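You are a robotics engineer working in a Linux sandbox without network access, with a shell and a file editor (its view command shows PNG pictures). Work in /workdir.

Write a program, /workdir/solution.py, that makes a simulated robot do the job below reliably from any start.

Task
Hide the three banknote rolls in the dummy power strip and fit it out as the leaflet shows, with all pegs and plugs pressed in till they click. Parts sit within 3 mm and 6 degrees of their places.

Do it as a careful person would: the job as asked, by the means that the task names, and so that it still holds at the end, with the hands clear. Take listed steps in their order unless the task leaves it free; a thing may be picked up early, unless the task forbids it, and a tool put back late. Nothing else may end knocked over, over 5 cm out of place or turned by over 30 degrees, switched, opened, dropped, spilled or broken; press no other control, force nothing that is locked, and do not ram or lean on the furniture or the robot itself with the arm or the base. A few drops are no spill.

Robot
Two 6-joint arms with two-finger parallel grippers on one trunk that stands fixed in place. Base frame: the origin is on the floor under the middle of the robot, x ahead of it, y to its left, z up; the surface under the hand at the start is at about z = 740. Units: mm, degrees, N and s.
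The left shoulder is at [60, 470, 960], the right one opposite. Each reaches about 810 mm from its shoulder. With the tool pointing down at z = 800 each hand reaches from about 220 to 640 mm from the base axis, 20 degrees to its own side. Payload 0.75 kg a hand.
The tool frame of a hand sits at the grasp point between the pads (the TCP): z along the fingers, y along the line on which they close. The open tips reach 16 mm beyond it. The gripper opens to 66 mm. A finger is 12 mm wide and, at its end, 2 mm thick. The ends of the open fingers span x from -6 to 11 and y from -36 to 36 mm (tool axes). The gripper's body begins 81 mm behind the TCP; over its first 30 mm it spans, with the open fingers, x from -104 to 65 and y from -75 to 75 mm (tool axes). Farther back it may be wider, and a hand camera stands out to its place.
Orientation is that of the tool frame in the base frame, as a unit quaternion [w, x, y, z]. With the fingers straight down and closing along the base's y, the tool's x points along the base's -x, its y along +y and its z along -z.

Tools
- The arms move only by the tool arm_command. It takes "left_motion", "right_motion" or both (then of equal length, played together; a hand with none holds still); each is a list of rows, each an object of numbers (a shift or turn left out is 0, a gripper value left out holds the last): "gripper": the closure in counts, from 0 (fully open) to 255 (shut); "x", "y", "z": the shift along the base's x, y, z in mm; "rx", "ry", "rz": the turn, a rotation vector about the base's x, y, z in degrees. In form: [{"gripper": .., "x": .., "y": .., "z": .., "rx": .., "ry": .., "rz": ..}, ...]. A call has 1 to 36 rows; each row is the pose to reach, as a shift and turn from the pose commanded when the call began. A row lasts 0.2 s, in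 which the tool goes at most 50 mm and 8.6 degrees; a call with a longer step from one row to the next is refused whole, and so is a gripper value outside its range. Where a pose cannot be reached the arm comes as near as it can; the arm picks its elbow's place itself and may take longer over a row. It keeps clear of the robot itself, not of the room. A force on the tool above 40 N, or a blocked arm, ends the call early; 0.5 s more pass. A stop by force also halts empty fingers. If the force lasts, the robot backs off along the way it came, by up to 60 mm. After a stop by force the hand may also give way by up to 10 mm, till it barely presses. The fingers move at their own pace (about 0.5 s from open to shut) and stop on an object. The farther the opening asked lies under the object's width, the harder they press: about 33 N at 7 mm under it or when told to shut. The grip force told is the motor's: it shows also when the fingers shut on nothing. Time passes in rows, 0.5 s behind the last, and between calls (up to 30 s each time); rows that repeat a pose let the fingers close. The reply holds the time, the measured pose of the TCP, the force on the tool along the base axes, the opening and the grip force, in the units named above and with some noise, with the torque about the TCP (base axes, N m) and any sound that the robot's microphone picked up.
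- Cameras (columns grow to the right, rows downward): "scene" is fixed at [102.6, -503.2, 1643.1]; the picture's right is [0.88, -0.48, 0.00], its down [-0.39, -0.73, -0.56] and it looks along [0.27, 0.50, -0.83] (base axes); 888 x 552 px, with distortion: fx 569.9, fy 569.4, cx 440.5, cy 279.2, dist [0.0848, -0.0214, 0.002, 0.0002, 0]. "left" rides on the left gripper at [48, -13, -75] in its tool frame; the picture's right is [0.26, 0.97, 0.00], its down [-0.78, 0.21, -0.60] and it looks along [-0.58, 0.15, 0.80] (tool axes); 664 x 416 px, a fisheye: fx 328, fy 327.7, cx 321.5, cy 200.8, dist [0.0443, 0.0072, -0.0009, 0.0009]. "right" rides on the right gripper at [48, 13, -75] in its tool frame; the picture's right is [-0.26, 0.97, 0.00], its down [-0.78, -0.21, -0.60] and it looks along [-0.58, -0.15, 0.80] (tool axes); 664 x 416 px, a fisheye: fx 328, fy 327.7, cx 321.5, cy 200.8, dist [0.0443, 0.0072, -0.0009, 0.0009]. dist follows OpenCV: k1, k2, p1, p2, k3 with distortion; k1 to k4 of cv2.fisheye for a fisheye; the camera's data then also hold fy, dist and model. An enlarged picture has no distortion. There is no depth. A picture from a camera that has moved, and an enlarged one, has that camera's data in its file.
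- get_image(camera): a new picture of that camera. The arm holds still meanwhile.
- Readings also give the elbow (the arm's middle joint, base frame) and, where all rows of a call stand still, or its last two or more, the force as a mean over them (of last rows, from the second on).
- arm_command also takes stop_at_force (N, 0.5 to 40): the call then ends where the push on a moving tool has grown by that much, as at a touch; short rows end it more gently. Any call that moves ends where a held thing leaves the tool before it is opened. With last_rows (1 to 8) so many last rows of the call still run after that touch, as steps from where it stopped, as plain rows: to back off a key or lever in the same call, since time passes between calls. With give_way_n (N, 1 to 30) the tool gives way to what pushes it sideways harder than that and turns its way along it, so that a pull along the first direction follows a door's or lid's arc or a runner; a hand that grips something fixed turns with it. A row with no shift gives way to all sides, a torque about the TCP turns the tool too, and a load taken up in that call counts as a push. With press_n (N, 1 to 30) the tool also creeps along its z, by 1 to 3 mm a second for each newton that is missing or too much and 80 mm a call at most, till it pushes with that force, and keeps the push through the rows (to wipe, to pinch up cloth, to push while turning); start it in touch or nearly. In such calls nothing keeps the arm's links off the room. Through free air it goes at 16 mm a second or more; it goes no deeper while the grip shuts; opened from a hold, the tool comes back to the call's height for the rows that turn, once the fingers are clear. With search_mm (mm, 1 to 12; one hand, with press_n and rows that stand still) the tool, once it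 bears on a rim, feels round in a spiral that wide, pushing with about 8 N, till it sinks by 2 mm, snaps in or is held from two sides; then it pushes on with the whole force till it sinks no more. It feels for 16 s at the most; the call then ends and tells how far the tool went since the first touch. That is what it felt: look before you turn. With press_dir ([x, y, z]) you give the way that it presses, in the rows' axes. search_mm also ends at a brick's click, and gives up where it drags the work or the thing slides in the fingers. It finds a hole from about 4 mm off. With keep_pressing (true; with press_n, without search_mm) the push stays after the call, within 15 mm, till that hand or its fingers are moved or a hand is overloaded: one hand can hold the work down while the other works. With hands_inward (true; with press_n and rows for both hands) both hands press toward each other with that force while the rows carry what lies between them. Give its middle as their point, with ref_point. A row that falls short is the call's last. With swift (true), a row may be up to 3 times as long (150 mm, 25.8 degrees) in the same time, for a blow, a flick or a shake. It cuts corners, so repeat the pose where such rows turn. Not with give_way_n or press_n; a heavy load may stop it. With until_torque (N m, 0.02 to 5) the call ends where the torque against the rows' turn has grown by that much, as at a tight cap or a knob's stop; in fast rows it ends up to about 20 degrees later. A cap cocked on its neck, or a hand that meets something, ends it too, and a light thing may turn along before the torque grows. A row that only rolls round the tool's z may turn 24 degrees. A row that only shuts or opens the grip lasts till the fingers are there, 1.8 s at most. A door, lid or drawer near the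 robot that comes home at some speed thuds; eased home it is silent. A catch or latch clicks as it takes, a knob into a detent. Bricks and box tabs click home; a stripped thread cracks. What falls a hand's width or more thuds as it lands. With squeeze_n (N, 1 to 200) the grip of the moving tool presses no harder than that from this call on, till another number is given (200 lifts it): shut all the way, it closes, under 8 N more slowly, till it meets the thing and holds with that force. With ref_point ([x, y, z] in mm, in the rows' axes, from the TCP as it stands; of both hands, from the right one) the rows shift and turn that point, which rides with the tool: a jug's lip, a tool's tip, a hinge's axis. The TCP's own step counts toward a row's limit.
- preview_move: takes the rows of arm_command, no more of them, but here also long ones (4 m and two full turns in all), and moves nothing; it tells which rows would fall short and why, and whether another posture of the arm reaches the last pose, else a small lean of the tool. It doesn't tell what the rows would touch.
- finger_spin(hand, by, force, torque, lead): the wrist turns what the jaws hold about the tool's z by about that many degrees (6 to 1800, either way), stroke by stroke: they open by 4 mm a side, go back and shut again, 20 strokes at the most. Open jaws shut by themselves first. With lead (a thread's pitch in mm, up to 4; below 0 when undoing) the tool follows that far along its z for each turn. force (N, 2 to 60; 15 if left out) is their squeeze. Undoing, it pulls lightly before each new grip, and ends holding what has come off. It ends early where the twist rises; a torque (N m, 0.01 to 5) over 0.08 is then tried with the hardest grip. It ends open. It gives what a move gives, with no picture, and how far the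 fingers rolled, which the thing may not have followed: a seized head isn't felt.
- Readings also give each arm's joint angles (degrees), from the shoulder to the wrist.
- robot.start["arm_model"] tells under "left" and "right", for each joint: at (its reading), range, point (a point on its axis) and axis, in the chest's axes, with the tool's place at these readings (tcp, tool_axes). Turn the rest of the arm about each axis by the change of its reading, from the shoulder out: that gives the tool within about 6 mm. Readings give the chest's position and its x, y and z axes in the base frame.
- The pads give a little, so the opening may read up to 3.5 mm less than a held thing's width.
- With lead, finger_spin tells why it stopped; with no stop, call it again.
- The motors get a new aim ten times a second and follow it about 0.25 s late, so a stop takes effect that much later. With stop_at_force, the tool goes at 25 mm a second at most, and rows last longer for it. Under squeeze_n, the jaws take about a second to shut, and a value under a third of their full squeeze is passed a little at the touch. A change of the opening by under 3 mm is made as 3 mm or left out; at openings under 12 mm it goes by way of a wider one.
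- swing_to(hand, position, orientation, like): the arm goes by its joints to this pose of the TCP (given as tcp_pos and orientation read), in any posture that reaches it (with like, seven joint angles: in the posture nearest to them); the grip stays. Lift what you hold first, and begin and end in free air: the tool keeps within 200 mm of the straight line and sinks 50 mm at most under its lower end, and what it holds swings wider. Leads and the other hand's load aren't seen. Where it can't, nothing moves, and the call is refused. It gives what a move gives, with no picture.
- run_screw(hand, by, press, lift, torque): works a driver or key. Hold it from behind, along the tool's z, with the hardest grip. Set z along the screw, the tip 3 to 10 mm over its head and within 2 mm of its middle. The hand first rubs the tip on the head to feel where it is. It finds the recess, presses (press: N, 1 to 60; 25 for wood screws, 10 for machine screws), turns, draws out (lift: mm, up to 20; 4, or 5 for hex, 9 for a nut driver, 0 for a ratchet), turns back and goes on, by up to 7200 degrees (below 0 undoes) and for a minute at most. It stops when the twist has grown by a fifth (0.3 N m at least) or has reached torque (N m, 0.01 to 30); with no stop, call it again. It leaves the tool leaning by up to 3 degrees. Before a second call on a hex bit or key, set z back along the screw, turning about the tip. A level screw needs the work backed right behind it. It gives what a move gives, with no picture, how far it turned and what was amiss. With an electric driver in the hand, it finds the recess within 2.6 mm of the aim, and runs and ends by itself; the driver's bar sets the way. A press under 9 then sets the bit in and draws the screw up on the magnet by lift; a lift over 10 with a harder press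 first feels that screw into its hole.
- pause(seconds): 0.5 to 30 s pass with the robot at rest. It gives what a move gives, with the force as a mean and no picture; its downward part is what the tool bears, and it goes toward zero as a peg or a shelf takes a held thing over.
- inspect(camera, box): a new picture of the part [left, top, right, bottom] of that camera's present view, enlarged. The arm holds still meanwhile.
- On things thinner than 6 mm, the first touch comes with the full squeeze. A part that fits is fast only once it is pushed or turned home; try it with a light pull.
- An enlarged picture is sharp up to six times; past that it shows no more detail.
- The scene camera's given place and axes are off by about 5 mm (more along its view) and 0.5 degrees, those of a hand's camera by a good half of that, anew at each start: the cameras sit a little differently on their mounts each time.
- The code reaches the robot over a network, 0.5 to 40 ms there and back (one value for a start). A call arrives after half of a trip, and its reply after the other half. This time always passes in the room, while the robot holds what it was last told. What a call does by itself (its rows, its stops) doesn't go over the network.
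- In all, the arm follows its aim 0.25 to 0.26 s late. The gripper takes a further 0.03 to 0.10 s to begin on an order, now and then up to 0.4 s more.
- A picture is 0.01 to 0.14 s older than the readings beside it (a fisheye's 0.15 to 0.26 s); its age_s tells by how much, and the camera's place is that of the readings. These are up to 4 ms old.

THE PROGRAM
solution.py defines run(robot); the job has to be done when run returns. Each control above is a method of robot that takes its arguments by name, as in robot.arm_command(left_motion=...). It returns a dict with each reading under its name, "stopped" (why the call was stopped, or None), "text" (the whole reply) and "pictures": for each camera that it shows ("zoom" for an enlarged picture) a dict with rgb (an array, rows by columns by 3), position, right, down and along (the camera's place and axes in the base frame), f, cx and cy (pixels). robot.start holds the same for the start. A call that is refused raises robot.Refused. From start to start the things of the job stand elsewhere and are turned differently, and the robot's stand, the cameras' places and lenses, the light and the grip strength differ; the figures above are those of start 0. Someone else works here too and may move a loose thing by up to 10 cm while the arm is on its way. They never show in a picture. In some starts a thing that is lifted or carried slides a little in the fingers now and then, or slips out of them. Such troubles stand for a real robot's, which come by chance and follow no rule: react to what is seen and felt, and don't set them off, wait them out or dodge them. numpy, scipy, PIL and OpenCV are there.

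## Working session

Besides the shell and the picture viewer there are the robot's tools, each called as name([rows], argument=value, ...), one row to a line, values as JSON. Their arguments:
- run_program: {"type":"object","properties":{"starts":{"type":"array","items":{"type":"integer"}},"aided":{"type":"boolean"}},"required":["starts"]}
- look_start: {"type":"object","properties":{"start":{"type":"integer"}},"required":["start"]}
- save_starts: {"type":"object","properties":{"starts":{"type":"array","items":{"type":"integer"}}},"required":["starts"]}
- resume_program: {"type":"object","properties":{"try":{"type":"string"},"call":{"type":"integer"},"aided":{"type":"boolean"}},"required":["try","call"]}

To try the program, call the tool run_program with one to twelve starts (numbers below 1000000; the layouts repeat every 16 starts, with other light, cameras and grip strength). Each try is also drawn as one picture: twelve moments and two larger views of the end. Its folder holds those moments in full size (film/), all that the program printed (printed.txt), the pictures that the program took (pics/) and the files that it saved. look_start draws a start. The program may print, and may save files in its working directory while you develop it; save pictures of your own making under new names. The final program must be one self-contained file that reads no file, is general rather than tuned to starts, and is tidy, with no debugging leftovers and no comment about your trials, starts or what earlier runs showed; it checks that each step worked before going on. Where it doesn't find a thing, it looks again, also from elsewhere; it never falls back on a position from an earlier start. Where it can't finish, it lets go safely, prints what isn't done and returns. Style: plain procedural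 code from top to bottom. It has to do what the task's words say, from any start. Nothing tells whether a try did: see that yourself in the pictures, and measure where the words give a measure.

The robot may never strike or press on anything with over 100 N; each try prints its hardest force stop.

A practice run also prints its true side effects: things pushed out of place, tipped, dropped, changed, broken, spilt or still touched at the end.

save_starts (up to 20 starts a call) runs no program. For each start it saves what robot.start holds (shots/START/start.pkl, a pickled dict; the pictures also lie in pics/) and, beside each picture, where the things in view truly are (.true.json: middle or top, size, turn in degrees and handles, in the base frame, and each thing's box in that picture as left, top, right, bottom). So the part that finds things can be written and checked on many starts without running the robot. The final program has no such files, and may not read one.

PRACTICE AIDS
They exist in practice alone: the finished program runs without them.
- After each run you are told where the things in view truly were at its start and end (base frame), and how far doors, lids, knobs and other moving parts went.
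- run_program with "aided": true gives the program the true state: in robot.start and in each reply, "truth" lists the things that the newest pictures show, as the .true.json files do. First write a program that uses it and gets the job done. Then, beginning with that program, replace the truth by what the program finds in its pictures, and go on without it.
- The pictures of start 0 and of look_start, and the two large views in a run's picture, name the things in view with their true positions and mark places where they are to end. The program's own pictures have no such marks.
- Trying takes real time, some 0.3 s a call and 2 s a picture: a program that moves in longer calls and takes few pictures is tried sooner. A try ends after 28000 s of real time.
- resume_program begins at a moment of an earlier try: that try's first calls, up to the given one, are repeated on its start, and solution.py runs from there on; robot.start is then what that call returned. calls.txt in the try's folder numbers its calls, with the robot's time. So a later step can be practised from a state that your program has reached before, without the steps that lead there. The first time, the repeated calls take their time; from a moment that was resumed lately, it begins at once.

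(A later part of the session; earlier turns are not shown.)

```bash
cd /workdir; cat src/a_geometry.py src/b_parts.py
```

```text
import itertools
import time

import cv2
import numpy as np
from scipy.spatial import ConvexHull
from scipy.spatial.transform import Rotation

# ---------------------------------------------------------------- frames
# Lengths are in mm and angles in degrees. A pose is a 4 x 4 matrix; a step is a shift and a rotation vector.

EX, EY, EZ = np.eye(3)
RANDOM = np.random.default_rng(1)


def frame(rot=np.eye(3), pos=(0, 0, 0)):
    pose = np.eye(4)
    pose[:3, :3] = rot
    pose[:3, 3] = pos
    return pose


def shift(*pos):
    return frame(pos=np.hstack(pos))


def turn(axis, degrees):
    return frame(cv2.Rodrigues(np.radians(degrees) * np.asarray(axis, float))[0])


def inverse(pose):
    rot = pose[:3, :3].T
    return frame(rot, -rot @ pose[:3, 3])


def apply(pose, points):
    return np.asarray(points, float) @ pose[:3, :3].T + pose[:3, 3]


def length(vectors):
    return np.sqrt(np.sum(np.square(vectors), -1))


def unit(vectors):
    return vectors / np.maximum(length(vectors), 1e-9)[..., None]


def motion(pivot, step):
    """The rigid motion that turns about the pivot and then shifts."""
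    return shift(pivot + step[:3]) @ turn(step[3:], 1) @ shift(-pivot)


def nudged(pose, step):
    return motion(pose[:3, 3], step) @ pose


def step_between(start, end):
    rot = Rotation.from_matrix(end[:3, :3] @ start[:3, :3].T)
    return np.r_[end[:3, 3] - start[:3, 3], rot.as_rotvec(degrees=True)]


def distance(a, b):
    """How far two poses are apart, in mm and in degrees."""
    return length(step_between(a, b).reshape(2, 3))


def spread(*sigmas):
    """A step's covariance from six standard deviations, or from one for its shift and one for its turn."""
    return np.diag(np.repeat(sigmas, 6 // len(sigmas)) ** 2.0)


# ---------------------------------------------------------------- shapes
# A shape has convex solids, which hide and collide, and samples of its edges, of its turned outlines
# and of its coloured faces, which are compared with pictures. A body is a shape with a pose.

# Mean and spread of log(red / green), log(blue / green) and log(brightness), each less that of the board.
TINTS = {'board': (0, -0.01, -0.05, 0.03, 0.06, 0.35), 'wood': (0.05, -0.22, 0.15, 0.04, 0.09, 0.5),
         'grey': (-0.17, 0.15, 0.42, 0.03, 0.06, 0.28), 'white': (-0.13, 0.08, 0.7, 0.03, 0.08, 0.27),
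         'black': (-0.15, 0.14, -0.5, 0.05, 0.07, 0.3), 'red': (0.8, -0.02, -0.15, 0.2, 0.1, 0.3),
         'yellow': (0.05, -0.95, 0.15, 0.07, 0.2, 0.3), 'green': (-0.74, -0.3, -0.1, 0.13, 0.08, 0.3),
         'blue': (-0.6, 0.61, 0, 0.08, 0.09, 0.25), 'note': (-0.39, 0.37, 0.35, 0.09, 0.09, 0.27),
         'pink': (0.22, 0.23, 0.38, 0.06, 0.07, 0.28), 'teal': (-0.82, 0.17, 0.12, 0.17, 0.07, 0.33),
         'purple': (0.18, 0.62, -0.12, 0.06, 0.15, 0.3)}
COLOURS = list(TINTS)


def new_shape():
    return {'corners': [], 'planes': [], 'edges': [], 'outlines': [], 'faces': []}


def finished(shape):
    sizes = {'corners': (24, 3), 'planes': (14, 4), 'edges': (14,), 'outlines': (7,), 'faces': (8,)}
    return {key: np.array(shape[key], float).reshape((-1,) + size) for key, size in sizes.items()}


def fractions(span, pitch):
    count = max(1, int(span / pitch + 0.43))
    return (np.arange(count) + 0.5) / count


def grid(*axes):
    return np.array(list(itertools.product(*axes)), float)


def add_solid(shape, corners):
    planes = ConvexHull(corners).equations
    repeated = np.tril(planes[:, :3] @ planes[:, :3].T > 0.99999, -1).any(1)
    shape['corners'].append(np.resize(corners, (24, 3)))
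    shape['planes'].append(np.resize(planes[~repeated], (14, 4)))


def add_block(shape, low, high):
    add_solid(shape, grid(*zip(low, high)))


def add_edge(shape, start, end, normal_a, normal_b, radius=0.0, pitch=2.5):
    """A straight edge between two faces, rounded with the radius."""
    start, end = np.array(start, float), np.array(end, float)
    span = length(end - start)
    for t in fractions(span, pitch):
        shape['edges'].append(np.r_[start + t * (end - start), (end - start) / span, normal_a, normal_b, radius, pitch])


def add_patch(shape, low, high, normal, colour, pitch=4.0):
    for point in grid(*[a + (b - a) * fractions(abs(b - a), pitch) for a, b in zip(low, high)]):
        shape['faces'].append(np.r_[point, normal, COLOURS.index(colour), pitch ** 2])


def add_box_edges(shape, low, high, radius=0.0, pitch=2.5, without=None):
    """A box's edges; `without` is the z side (-1 or 1) whose edges do not show."""
    middle, half, axes = np.add(low, high) / 2, np.subtract(high, low) / 2 - radius, np.eye(3)
    for along, sign_a, sign_b in itertools.product(range(3), (-1, 1), (-1, 1)):
        a, b = sign_a * axes[(along + 1) % 3], sign_b * axes[(along + 2) % 3]
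        if a[2] + b[2] != without:
            centre, reach = middle + (a + b) * half, axes[along] * half
            add_edge(shape, centre - reach, centre + reach, a, b, radius, pitch)


def add_box(shape, low, high, colour, radius=0.0, pitch=2.5, without=None):
    add_block(shape, np.add(low, 0.3 * radius), np.subtract(high, 0.3 * radius))
    add_box_edges(shape, low, high, radius, pitch, without)
    middle, half = np.add(low, high) / 2, np.subtract(high, low) / 2
    for normal in np.vstack([np.eye(3), -np.eye(3)]):
        if normal[2] != without:
            centre, reach = middle + normal * half, (1 - np.abs(normal)) * (half - radius / 2)
            add_patch(shape, centre - reach, centre + reach, normal, colour, 2 * pitch)


def add_opening(shape, x, y, half_x, half_y, z, pitch=3.0):
    """The rim of a rectangular pocket in a level face."""
    for side in (-1, 1):
        add_edge(shape, (x + side * half_x, y - half_y, z), (x + side * half_x, y + half_y, z), EZ, -side * EX, 0, pitch)
        add_edge(shape, (x - half_x, y + side * half_y, z), (x + half_x, y + side * half_y, z), EZ, -side * EY, 0, pitch)


def add_ring(shape, x, y, z, radius, up=1, hole=False, pitch=2.0):
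    """The level rim of a cylinder or of a hole."""
    for angle in 2 * np.pi * fractions(2 * np.pi * radius, pitch):
        radial = np.array([np.cos(angle), np.sin(angle), 0])
        shape['edges'].append(np.r_[np.array([x, y, z]) + radius * radial, np.cross(EZ, radial), up * EZ,
                                    up * EZ if hole else radial, 0, pitch])


def add_turned(shape, x, y, profile, colour, pitch=2.0):
    """A surface of revolution about an upright axis, from (z, radius) pairs going upward."""
    for (z0, r0), (z1, r1) in zip(profile, profile[1:]):
        span = np.hypot(z1 - z0, r1 - r0)
        out, up = (z1 - z0) / span, (r0 - r1) / span
        add_solid(shape, np.array([(x + r * np.cos(a), y + r * np.sin(a), z)
                                   for z, r in ((z0, r0), (z1, r1)) for a in np.arange(12) * np.pi / 6]))
        for t in fractions(span, pitch):
            shape['outlines'].append([x, y, z0 + t * (z1 - z0), r0 + t * (r1 - r0), out, up, pitch])
        for t in fractions(span, 2 * pitch):
            radius = r0 + t * (r1 - r0)
            angles = 2 * np.pi * fractions(max(2 * np.pi * radius, 16 * pitch), 2 * pitch)
            for c, s in zip(np.cos(angles), np.sin(angles)):
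                shape['faces'].append([x + radius * c, y + radius * s, z0 + t * (z1 - z0), out * c, out * s, up,
                                       COLOURS.index(colour), 4 * np.pi * radius * pitch / len(angles)])


def solids_of(bodies):
    """The corners and the planes of all solids of the bodies."""
    return (np.concatenate([apply(pose, shape['corners']) for shape, pose in bodies]),
            np.concatenate([shape['planes'] @ inverse(pose) for shape, pose in bodies]))


def hidden(points, eye, bodies):
    """Which points have a solid between them and the eye."""
    corners, planes = solids_of(bodies)
    centres = corners.mean(1)
    radii = length(corners - centres[:, None]).max(1)
    ways = points - eye
    along = unit(ways) @ (centres - eye).T
    i, j = np.nonzero((length(centres - eye) ** 2 - along ** 2 < radii ** 2) & (along - radii < length(ways)[:, None]))
    slopes = (planes[j, :, :3] @ ways[i, :, None])[..., 0] + 1e-9
    crossings = -(planes @ np.r_[eye, 1])[j] / slopes
    enter, leave = np.where(slopes < 0, crossings, 0).max(1), np.where(slopes > 0, crossings, 1).min(1)
    blocked = np.zeros(len(points), bool)
    blocked[i[np.maximum(enter, 0) < np.minimum(leave, 1)]] = True
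    return blocked


# ---------------------------------------------------------------- the things of the job
# All places are given in the board's frame, which lies on the board's surface under the middle of the
# strip's base, with y along the strip toward its dark end.

PITCH = 54.0
PEG_HOLE = 148.1
BASE_TOP = 30.0
TABLE = -8.0
PLUG_HOLDERS = [(x, y) for x in (30, -65) for y in (-240, -325)]
PEG_HOLDERS = [(-170, -240), (-170, -300)]
STICK_HOLDER = (-170, -365, 13)
ROLL_HOLDERS = [(x, 245) for x in (40, -20, -80)]
ROLL_CRADLES = [(0, 82), (0, 0), (0, -82)]


def add_cradle(shape, x, y, floor, colour):
    for end in (-1, 1):
        for centre, half in (((0, 35), (5.7, 1.2)), ((-13.2, 21.6), (1.2, 1.2)), ((13.2, 21.6), (1.2, 1.2))):
            middle = np.array([x + centre[0], y + end * centre[1]])
            add_box(shape, np.r_[middle - half, floor], np.r_[middle + half, floor + 11], colour, 0, 3, without=-1)


def board_shape():
    shape = new_shape()
    add_block(shape, (-234.5, -419.4, TABLE), (84.2, 419.4, 0))
    add_box_edges(shape, (-234.5, -419.4, TABLE), (84.2, 419.4, 0), 0, 6, without=-1)
    add_opening(shape, -75.1, 0, 154.2, 414.3, 0, 6)
    add_patch(shape, (-222, -407, 0), (72, 407, 0), EZ, 'board', 20)
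    add_box_edges(shape, (-29, -162, 0), (29, 162, BASE_TOP), 0, 4, without=-1)
    add_opening(shape, 0, 0, 26.6, 134.2, BASE_TOP, 4)
    add_block(shape, (-29, -162, 0), (29, 162, 4))
    for side in (-1, 1):
        add_block(shape, (26.6 * side, -162, 0), (29 * side, 162, BASE_TOP))
        add_block(shape, (-29, 134.2 * side, 0), (29, 162 * side, BASE_TOP))
        add_ring(shape, 0, PEG_HOLE * side, BASE_TOP, 3.4, hole=True)
        add_edge(shape, (29 * side, -138, 0), (29 * side, 138, 0), side * EX, -EZ, 0, 4)
    for x, y in PLUG_HOLDERS:
        add_box(shape, (x - 13, y - 18, 0), (x + 13, y + 18, 20), 'wood', 0.4, 4)
        for side in (-1, 1):
            add_ring(shape, x, y + 9.5 * side, 20, 3, hole=True)
    for x, y in PEG_HOLDERS:
        add_box(shape, (x - 11, y - 11, 0), (x + 11, y + 11, 35), 'wood', 0.4, 4)
        add_ring(shape, x, y, 35, 3.8, hole=True)
    for holder, cradle in zip(ROLL_HOLDERS, ROLL_CRADLES):
        add_cradle(shape, *holder, 0, 'wood')
        add_cradle(shape, *cradle, 4, 'white')
    x, y, z = STICK_HOLDER
    add_box(shape, (x - 9, y - 13, 0), (x + 9, y + 13, z), 'wood', 0.4, 4)
    return finished(shape)


def add_grid(shape, half, bottom, top, colour):
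    """The rails, ribs and pierced ends round a row of five square openings."""
    borders = [-162] + [k * PITCH + side * half for k in range(-2, 3) for side in (-1, 1)] + [162]
    for y0, y1 in zip(borders[::2], borders[1::2]):
        add_block(shape, (-29, y0, bottom), (29, y1, top))
        add_patch(shape, (-24, y0 + 2, top), (24, y1 - 2, top), EZ, colour, 10)
    for k in range(-2, 3):
        add_opening(shape, 0, k * PITCH, half, half, top, 4)
    for side in (-1, 1):
        add_block(shape, (side * half, -162, bottom), (side * 29, 162, top))
        add_patch(shape, (side * half, -160, top), (side * 29, 160, top), EZ, colour, 10)
        add_ring(shape, 0, side * PEG_HOLE, top, 3.7, hole=True)


def deck_shape():
    shape = new_shape()
    add_box_edges(shape, (-29, -162, 4.3), (29, 162, 16), 0, 4)
    add_block(shape, (-26, -133, 0), (26, 133, 5))
    add_block(shape, (-29, -162, 5), (29, 162, 9.6))
    add_grid(shape, 21.6, 9.6, 16, 'grey')
    return finished(shape)


def face_frame_shape():
    shape = new_shape()
    add_box_edges(shape, (-29, -162, 0), (29, 162, 12), 0, 4)
    add_grid(shape, 19.2, 0, 12, 'white')
    return finished(shape)


def insert_shape(colour):
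    shape = new_shape()
    add_box(shape, (-21, -21, 0), (21, 21, 6), colour, 0.5)
    add_box(shape, (-18.5, -18.5, 6), (18.5, 18.5, 23.5), colour, 0.3, without=-1)
    if colour == 'black':
        add_box(shape, (-12, -8, 22.5), (12, 8, 28), 'red', 1, without=-1)
    else:
        for side in (-1, 1):
            add_ring(shape, 0, 9.5 * side, 23.5, 2.55, hole=True, pitch=0.8)
    return finished(shape)


def roll_shape():
    shape = new_shape()
    add_turned(shape, 0, 0, [(-32.3, 10), (-31.3, 11), (31.3, 11), (32.3, 10)], 'note')
    for side in (-1, 1):
        add_ring(shape, 0, 0, 32.2 * side, 10.4, side)
    return finished(shape)


def peg_shape():
    shape = new_shape()
    add_turned(shape, 0, 0, [(-34.6, 1), (-31.6, 2.9), (0, 2.9)], 'black', 1.5)
    add_turned(shape, 0, 0, [(0, 8.9), (10, 8.9)], 'black', 1.5)
    add_ring(shape, 0, 0, -34.6, 1, -1, pitch=1)
    add_ring(shape, 0, 0, 0, 8.8, -1)
    add_ring(shape, 0, 0, 10, 8.8)
    add_patch(shape, (-6, -6, 10), (6, 6, 10), EZ, 'black')
    return finished(shape)


def plug_shape(name):
    shape = new_shape()
    for side in (-1, 1):
        add_turned(shape, 0, 9.5 * side, [(-19, 0.8), (-17, 2), (0, 2)], 'grey', 1.5)
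        add_ring(shape, 0, 9.5 * side, -19, 0.8, -1, pitch=1)
    if name == 'charger':
        add_box(shape, (-13, -18, 0), (13, 18, 42), 'white', 0.7)
        add_opening(shape, 0, 0, 2.75, 6.4, 42, 1.5)
    elif name == 'adaptor':
        add_box(shape, (-16, -21, 0), (16, 21, 48), 'black', 3)
    elif name == 'repeller':
        add_box(shape, (-20, -20, 0), (20, 20, 30), 'teal', 4)
    else:
        dome = [(23 + 19 * np.sin(a), 19 * np.cos(a)) for a in np.radians(np.arange(0, 89, 11))]
        add_turned(shape, 0, 0, [(0, 20), (18, 20)], 'pink')
        add_turned(shape, 0, 0, [(18, 19)] + dome, 'white')
        add_ring(shape, 0, 0, 0, 20, -1)
        add_ring(shape, 0, 0, 18, 20)
        add_patch(shape, (-13, -13, 0), (13, 13, 0), -EZ, 'pink', 6)
    return finished(shape)


def stick_shape():
    shape = new_shape()
    add_box(shape, (-2.25, -6, -11), (2.25, 6, 0), 'grey', 0, 1.5, without=1)
    add_box(shape, (-4.5, -8.5, 0), (4.5, 8.5, 22), 'purple', 1, 2)
    add_box(shape, (-4.5, -8.5, 22), (4.5, 8.5, 46), 'white', 2.5, 2)
    return finished(shape)


def leaflet_shape():
    shape = new_shape()
    add_block(shape, (0, -210, 0), (3, 210, 297))
    add_box_edges(shape, (0, -210, 0), (3, 210, 297), 0, 8)
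    return finished(shape)


def block_shape(*blocks):
    shape = new_shape()
    for low, high in blocks:
        add_block(shape, low, high)
    return finished(shape)


def finger_shape(side):
    """A finger in the tool's frame, with its inner face at y = 0."""
    sections = [(16, -0.8, 9.4, 0, 2.5), (-10, -11, 15, 2, 16.5), (-40, -22, 23, 5, 27), (-66, -26, 26, 5, 28)]
    shape = new_shape()
    for pair in zip(sections, sections[1:]):
        add_solid(shape, np.vstack([grid((x0, x1), (side * y0, side * y1), [z]) for z, x0, x1, y0, y1 in pair]))
    return finished(shape)


def finger_lines(width):
    """The edges of the fingers that their own camera sees as outlines."""
    shape = new_shape()
    for side in (-1, 1):
        for start, end, outward in (((8.3, 0, 16), (0.4, 0, 16), (0, -1, 0)), ((9.7, 3.3, 14), (14.7, 12.6, -10), (1, 1, 0)),
                                    ((-1.3, 0.2, 14), (-16.8, 4.5, -29), (0, -1, 0))):
            start, end = (np.add(point, (0, width / 2, 0)) * (1, side, 1) for point in (start, end))
            sight = unit(start - (48, 0, -75))
            normal = unit(np.cross(end - start, sight))
            normal *= np.sign(normal @ np.multiply(outward, (1, side, 1)))
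            add_edge(shape, start, end, unit(normal - sight), unit(normal + sight), 0, 1.5)
    return finished(shape)


BOARD = (board_shape(), frame())
LEAFLET = leaflet_shape()
STAND = block_shape(((-240, -595, 790), (174, 595, 835)), ((-260, -70, 835), (-110, 70, 1600)))
WALL = block_shape(((-800, 630, TABLE), (500, 700, 900)))
BASE = block_shape(((-31, -164, 0), (31, 164, BASE_TOP + 1)))
PINCH = np.array([4.3, 0, 12])
FINGERS = {side: finger_shape(side) for side in (-1, 1)}
PALM = block_shape(((-38, -75, -104), (31, 75, -66)), ((-114, -36, -133), (-30, 36, -93)),
                   ((-30, -30, -225), (30, 30, -104)))
LENS = block_shape(((31, -25, -112), (67, 25, -69)))
LINK = block_shape(((-30, -32, -40), (330, 32, 40)))


def new_part(name, shape, colour, rests, sites, folds, seat, under=None):
    """Rests are (tilt, roll) pairs, sites are (height, heading of the jaws, width) and folds count its symmetry.

    The seat is its final pose, in the frame of the part under it or else in the board's.
    """
    faces = shape['faces']
    middle = np.average(faces[:, :3], 0, faces[:, 7]) * EZ
    points = np.vstack([shape['corners'].reshape(-1, 3), faces[:, :3]])
    rests = [turn(EY, tilt) @ turn(EZ, roll) @ shift(-middle) for tilt, roll in rests]
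    return {'name': name, 'shape': shape, 'colours': [COLOURS.index(colour)], 'middle': middle,
            'points': points[ConvexHull(points).vertices], 'radius': length(points - middle).max(),
            'rests': [shift(0, 0, -apply(rest, points)[:, 2].min()) @ rest for rest in rests], 'sites': sites,
            'twins': np.array([turn(EZ, 360 * k / folds) for k in range(folds)]), 'seat': seat, 'under': under,
            'pose': None, 'last': None, 'doubt': None, 'seated': False, 'homes': [], 'setbacks': 0}


def box_sites(heights, across_x, across_y):
    return [(z, heading, width) for z in heights for heading, width in ((0, across_x), (90, across_y))]


def new_parts():
    parts, lying = [], [(90, 0), (90, 90)]
    for k, (cradle, holder) in enumerate(zip(ROLL_CRADLES, ROLL_HOLDERS)):
        parts.append(new_part('roll %d' % (k + 1), roll_shape(), 'note', [(90, 0), (0, 0)], [(0, 0, 22), (10, 0, 22), (-10, 0, 22)], 24,
                              shift(cradle, 15) @ turn(EX, 90)))
        parts[-1]['homes'] = [shift(holder, 11) @ turn(EX, 90)]
    parts.append(new_part('deck', deck_shape(), 'grey', [(0, 0)], [], 2, shift(0, 0, BASE_TOP - 4.3)))
    parts[-1]['homes'] = [shift(-93, 0, 0)]
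    for k, colour in enumerate(('black', 'red', 'yellow', 'green', 'blue')):
        parts.append(new_part('switch' if k == 0 else colour + ' socket', insert_shape(colour), colour,
                              [(0, 0), (180, 0), (98, 0), (98, 90)], box_sites([17], 37, 37) + box_sites([4], 42, 42), 2,
                              shift(0, (2 - k) * PITCH, 9.6), 'deck'))
    parts[4]['colours'].append(COLOURS.index('red'))
    parts.append(new_part('frame', face_frame_shape(), 'white', [(0, 0)], [], 2, shift(0, 0, 16), 'deck'))
    parts[-1]['homes'] = [shift(-185, 0, 0)]
    for side, name in ((1, 'left peg'), (-1, 'right peg')):
        parts.append(new_part(name, peg_shape(), 'black', [(90, 0), (78, 0), (180, 0)], [(5.5, 0, 17.8)], 24,
                              shift(0, side * PEG_HOLE, 12), 'frame'))
        parts[-1]['homes'] = [shift(holder, 35) for holder in PEG_HOLDERS]
    round_sites = [(z, heading, width) for z, width in ((10, 40), (23, 38)) for heading in range(0, 180, 15)]
    for name, colour, rests, sites, socket in (
            ('charger', 'white', lying + [(180, 0)], box_sites([14, 23, 33], 26, 36), 'red'),
            ('adaptor', 'black', lying + [(180, 0)], box_sites([16, 27, 38], 32, 42), 'yellow'),
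            ('night light', 'pink', [(93, roll) for roll in range(0, 180, 30)] + [(45, 0), (61, 90)], round_sites, 'green'),
            ('repeller', 'teal', lying + [(180, 0), (45, 0), (61, 90)], box_sites([12, 20], 40, 40), 'blue')):
        parts.append(new_part(name, plug_shape(name), colour, rests, sites, 2, shift(0, 0, 23.5), socket + ' socket'))
        parts[-1]['homes'] = [shift(holder, 20) for holder in PLUG_HOLDERS]
    parts.append(new_part('stick', stick_shape(), 'purple', lying, box_sites([14, 26, 38], 9, 17), 2, shift(0, 0, 42), 'charger'))
    parts[-1]['homes'] = [shift(STICK_HOLDER)]
    return {part['name']: part for part in parts}
```

```bash
cd /workdir; cat src/c_vision.py
```

```text
# ---------------------------------------------------------------- cameras and edge fitting


def new_view(picture):
    u, _, vt = np.linalg.svd(np.array([picture['right'], picture['down'], picture['along']], float).T)
    return {'pose': frame(u @ vt, picture['position']), 'rgb': np.asarray(picture['rgb'], np.float32),
            'focal': np.array([picture['f'], picture.get('fy', picture['f'])], float),
            'centre': np.array([picture['cx'], picture['cy']], float),
            'model': picture.get('model'), 'dist': picture.get('dist'), 'screens': []}


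def distorted(view, xy):
    r2 = xy[..., :1] ** 2 + xy[..., 1:] ** 2
    k = view['dist']
    if view['model'] == 'fisheye':
        r = np.sqrt(r2) + 1e-9
        t = np.arctan(r)
        return xy * (t / r * np.polyval([k[3], k[2], k[1], k[0], 1], t * t))
    if view['model'] == 'radial':
        r2 = np.minimum(r2, 2.0)
        tangential = 2 * xy[..., :1] * xy[..., 1:] * [k[2], k[3]] + (r2 + 2 * xy ** 2) * [k[3], k[2]]
        return xy * np.polyval([k[4], k[1], k[0], 1], r2) + tangential
    return xy


def project(view, points):
    local = apply(inverse(view['pose']), points)
    return distorted(view, local[..., :2] / np.maximum(local[..., 2:], 1.0)) * view['focal'] + view['centre']


def pixels_per_mm(view, points):
    return view['focal'][0] / length(points - view['pose'][:3, 3])


def in_picture(view, points):
    pixels = project(view, points)
    ahead = unit(points - view['pose'][:3, 3]) @ view['pose'][:3, 2] > 0.45
    return ahead & np.all((pixels > 3) & (pixels < np.array(view['rgb'].shape[1::-1]) - 4), -1)


def sample(image, pixels):
    flat = np.asarray(pixels, np.float32).reshape(-1, 2)
    padded = np.resize(flat, (len(flat) // 2048 + 1, 2048, 2))
    values = cv2.remap(image, padded, None, cv2.INTER_LINEAR, borderMode=cv2.BORDER_REPLICATE)
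    return values.reshape((-1,) + image.shape[2:])[:len(flat)].reshape(pixels.shape[:-1] + image.shape[2:])


def contour(shape, pose, eye):
    """The edge samples that face the eye, as rows of point, outward normal, length and outline flag."""
    eye = apply(inverse(pose), eye)
    edges = shape['edges']
    sight = unit(eye - edges[:, :3])
    face_a, face_b = np.sum(edges[:, 6:9] * sight, 1), np.sum(edges[:, 9:12] * sight, 1)
    bisector = unit(edges[:, 6:9] + edges[:, 9:12])
    normal = np.cross(edges[:, 3:6], sight)
    seen_length = length(normal)
    normal = unit(normal) * np.where(np.sum(normal * bisector, 1) < 0, -1, 1)[:, None]
    outline = np.minimum(face_a, face_b) <= 0
    facing = (seen_length > 0.25) & np.where(outline, np.maximum(face_a, face_b) > 0.03,
                                             (np.minimum(face_a, face_b) > 0.15) & (edges[:, 12] < 1.6))
    points = edges[:, :3] + edges[:, 12:13] * np.where(outline[:, None], normal, bisector)
    rows = [np.c_[points, normal, seen_length * edges[:, 13], outline][facing]]
    turned = shape['outlines']
    sight = eye - turned[:, :3]
    cosine = (turned[:, 3] - turned[:, 5] * sight[:, 2] / turned[:, 4]) / (length(sight[:, :2]) + 1e-6)
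    for side in (-1, 1) if len(turned) else ():
        angle = np.arctan2(sight[:, 1], sight[:, 0]) + side * np.arccos(cosine.clip(-1, 1))
        radial = np.c_[np.cos(angle), np.sin(angle), 0 * angle]
        rows.append(np.c_[turned[:, :3] + turned[:, 3:4] * radial, turned[:, 4:5] * radial + turned[:, 5:6] * EZ,
                          turned[:, 6] * length(unit(sight)[:, :2]), np.ones(len(turned))][np.abs(cosine) < 0.98])
    return moved_samples(pose, np.vstack(rows))


def moved_samples(pose, rows):
    return np.c_[apply(pose, rows[:, :3]), rows[:, 3:6] @ pose[:3, :3].T, rows[:, 6:]]


def visible_edges(view, bodies, screens):
    eye = view['pose'][:3, 3]
    edges = np.vstack([contour(shape, pose, eye) for shape, pose in bodies])
    edges = edges[in_picture(view, edges[:, :3])]
    lifted = edges[:, :3] + 0.5 * edges[:, 3:6] * edges[:, 7:8] + unit(eye - edges[:, :3])
    return edges[~hidden(lifted, eye, bodies + screens + view['screens'])]


def visible_faces(view, bodies, screens):
    """The face samples in view, as rows of point, normal, colour and area seen."""
    eye = view['pose'][:3, 3]
    faces = np.vstack([moved_samples(pose, shape['faces']) for shape, pose in bodies])
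    sight = unit(eye - faces[:, :3])
    facing = np.sum(sight * faces[:, 3:6], 1)
    faces[:, 7] *= facing
    keep = (facing > 0.12) & in_picture(view, faces[:, :3])
    return faces[keep][~hidden((faces[:, :3] + 1.5 * sight)[keep], eye, bodies + screens + view['screens'])]


def edge_pixels(view, edges):
    """Where the edge samples fall in the picture, and the direction across them there."""
    pixels = project(view, edges[:, :3])
    return pixels, unit(project(view, edges[:, :3] + 0.1 * edges[:, 3:6]) - pixels)


def find_edges(view, pixels, across, reach):
    """For each sample, the offset (pixels, across the edge) of the best step in the picture, and its weight."""
    stride = max(0.7, reach / 10)
    offsets = stride * np.arange(-int(reach / stride) - 3, int(reach / stride) + 4)
    line = pixels[:, None] + offsets[:, None] * across[:, None]
    along = across[:, None, ::-1] * [1, -1]
    profile = sum(sample(view['rgb'], line + t * along) for t in (-1.8, -0.6, 0.6, 1.8)) / 4
    change = length(profile[:, 3:] + profile[:, 2:-1] - profile[:, 1:-2] - profile[:, :-3]) / 2
    contrast = change / (profile.mean((1, 2))[:, None] + 16)
    offsets = (offsets[1:-2] + offsets[2:-1]) / 2
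    peaks = (change[:, 1:-1] >= change[:, :-2]) & (change[:, 1:-1] > change[:, 2:])
    merit = peaks * np.tanh(contrast[:, 1:-1] / 0.4) * np.exp(-(offsets[1:-1] / reach) ** 2)
    best, rows = np.argmax(merit, 1) + 1, np.arange(len(pixels))
    before, peak, after = (change[rows, best + d] for d in (-1, 0, 1))
    between = np.clip(0.5 * (before - after) / np.minimum(before - 2 * peak + after, -1e-6), -1, 1)
    weight = np.clip((contrast[rows, best] - 0.04) / 0.2, 0, 1) * (merit[rows, best - 1] > 0)
    return offsets[best] + stride * between, weight


def pixel_slopes(view, points, pivot):
    """Pixel motion of the points per mm of shift and per degree of turn about the pivot."""
    per_mm = np.moveaxis(project(view, points + 0.01 * np.eye(3)[:, None]) - project(view, points), 0, -1) / 0.01
    return np.concatenate([per_mm, np.radians(np.cross((points - pivot)[:, None], per_mm))], -1)


def edge_distances(view):
    """For eight directions, each pixel's distance from the nearest edge that runs that way."""
    if 'distances' not in view:
        smooth = cv2.GaussianBlur(np.log(view['rgb'] + 16), (0, 0), 0.9)
        dx, dy = cv2.Sobel(smooth, -1, 1, 0), cv2.Sobel(smooth, -1, 0, 1)
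        xx, yy, xy = np.sum(dx * dx, 2), np.sum(dy * dy, 2), np.sum(dx * dy, 2)
        angle, strength = 0.5 * np.arctan2(2 * xy, xx - yy), 500 * np.sqrt(xx + yy)
        ridge = cv2.Canny((strength * np.cos(angle)).astype(np.int16), (strength * np.sin(angle)).astype(np.int16),
                          110, 220, L2gradient=True) > 0
        view['distances'] = np.stack([
            cv2.distanceTransform((~(ridge & (np.abs(np.cos(angle - k * np.pi / 8)) > 0.93))).astype(np.uint8),
                                  cv2.DIST_L2, 3) for k in range(8)]).clip(0, 200)
    return view['distances']


def cells(image, pixels):
    """Row and column indices of the pixels, kept inside the image."""
    column, row = np.moveaxis(np.rint(pixels).astype(np.int32), -1, 0)
    return row.clip(0, image.shape[0] - 1), column.clip(0, image.shape[1] - 1)


def on_edges(view, pixels, across, blur):
    """How well (0 to 1) each pixel lies on an edge of its own direction."""
    bins = np.round(np.arctan2(across[:, 1], across[:, 0]) * 8 / np.pi).astype(int) % 8
    return 1 / (1 + (edge_distances(view)[(bins,) + cells(view['rgb'], pixels)] / blur) ** 2)


def thinned(rows, count):
    return rows[np.unique(np.linspace(0, len(rows) - 1, count).astype(int))] if len(rows) > count else rows


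def search_step(sights, pivot, covariance):
    """The step, within the covariance, that lays the edge samples of each (view, edges) on its picture's edges."""
    sights = [(view, thinned(edges, 240)) for view, edges in sights]
    root = np.linalg.cholesky(covariance + 1e-9 * np.eye(6))
    scales = [np.median(length(length(pixel_slopes(view, edges[:, :3], pivot) @ root))) for view, edges in sights]
    if max(scales) < 2.5:
        return np.zeros(6)
    count = int(np.clip(60 * max(scales), 300, 2500))
    tries, scatter = np.vstack([np.zeros(6), 1.2 * RANDOM.normal(size=(count, 6))]), 0.5
    while True:
        steps = tries @ root.T
        rots = np.swapaxes(Rotation.from_rotvec(steps[:, 3:], degrees=True).as_matrix(), 1, 2)
        score = -0.003 * np.sum(tries ** 2, 1)
        for (view, edges), scale in zip(sights, scales):
            pixels = project(view, (edges[:, :3] - pivot) @ rots + (pivot + steps[:, None, :3]))
            agreement = on_edges(view, pixels, edge_pixels(view, edges)[1], max(1.2, 0.5 * scatter * scale))
            score += agreement.sum(1) / sum(len(rows) for _, rows in sights)
        best = np.argsort(-score)[:max(8, int(60 * scatter))]
        if scatter * max(scales) <= 3:
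            return steps[best[0]]
        scatter *= 0.62
        parents = tries[best]
        tries = np.vstack([parents, parents[RANDOM.integers(len(parents), size=count // 2)]
                           + scatter * RANDOM.normal(size=(count // 2, 6))])


def fit(views, bodies, screens, pivot, covariance):
    """Fit the bodies, as one rigid group that may move about the pivot within the covariance, to the views.

    Returns the step, the information that the pictures gave about it, the number of edge samples in view
    and the share of them that matched.
    """
    step, information, matched = np.zeros(6), np.zeros((6, 6)), np.zeros(0)
    firmness = np.linalg.inv(covariance + 1e-9 * np.eye(6))
    for reaches in ((), (5, 3.5), (2.5, 2, 2)):
        move = motion(pivot, step)
        moved = [(shape, move @ pose) for shape, pose in bodies]
        sights = [(view, moved_samples(inverse(move), visible_edges(view, moved, screens))) for view in views]
        sights = [(view, thinned(edges, 1500)) for view, edges in sights if len(edges) > 5]
        if not sights:
            return np.zeros(6), np.zeros((6, 6)), 0, 0.0
        if not reaches:
            step = search_step(sights, pivot, covariance)
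        for reach in reaches:
            information, pull, matched = np.zeros((6, 6)), -firmness @ step, []
            for view, edges in sights:
                edges = moved_samples(motion(pivot, step), edges)
                pixels, across = edge_pixels(view, edges)
                offset, weight = find_edges(view, pixels, across, reach)
                slopes = np.einsum('ni,nij->nj', across, pixel_slopes(view, edges[:, :3], pivot + step[:3]))
                noise = np.hypot(0.5, 0.2 * pixels_per_mm(view, edges[:, :3]))
                matched.extend((np.abs(offset) < 1.8 * noise) & (weight > 0.1))
                weight = weight / (1 + (offset / np.maximum(0.35 * reach, noise)) ** 2) ** 2 / (2 * noise) ** 2
                information += slopes.T @ (slopes * weight[:, None])
                pull += slopes.T @ (offset * weight)
            step = step + np.linalg.solve(information + firmness, pull)
    return step, information, len(matched), np.mean(matched)
```

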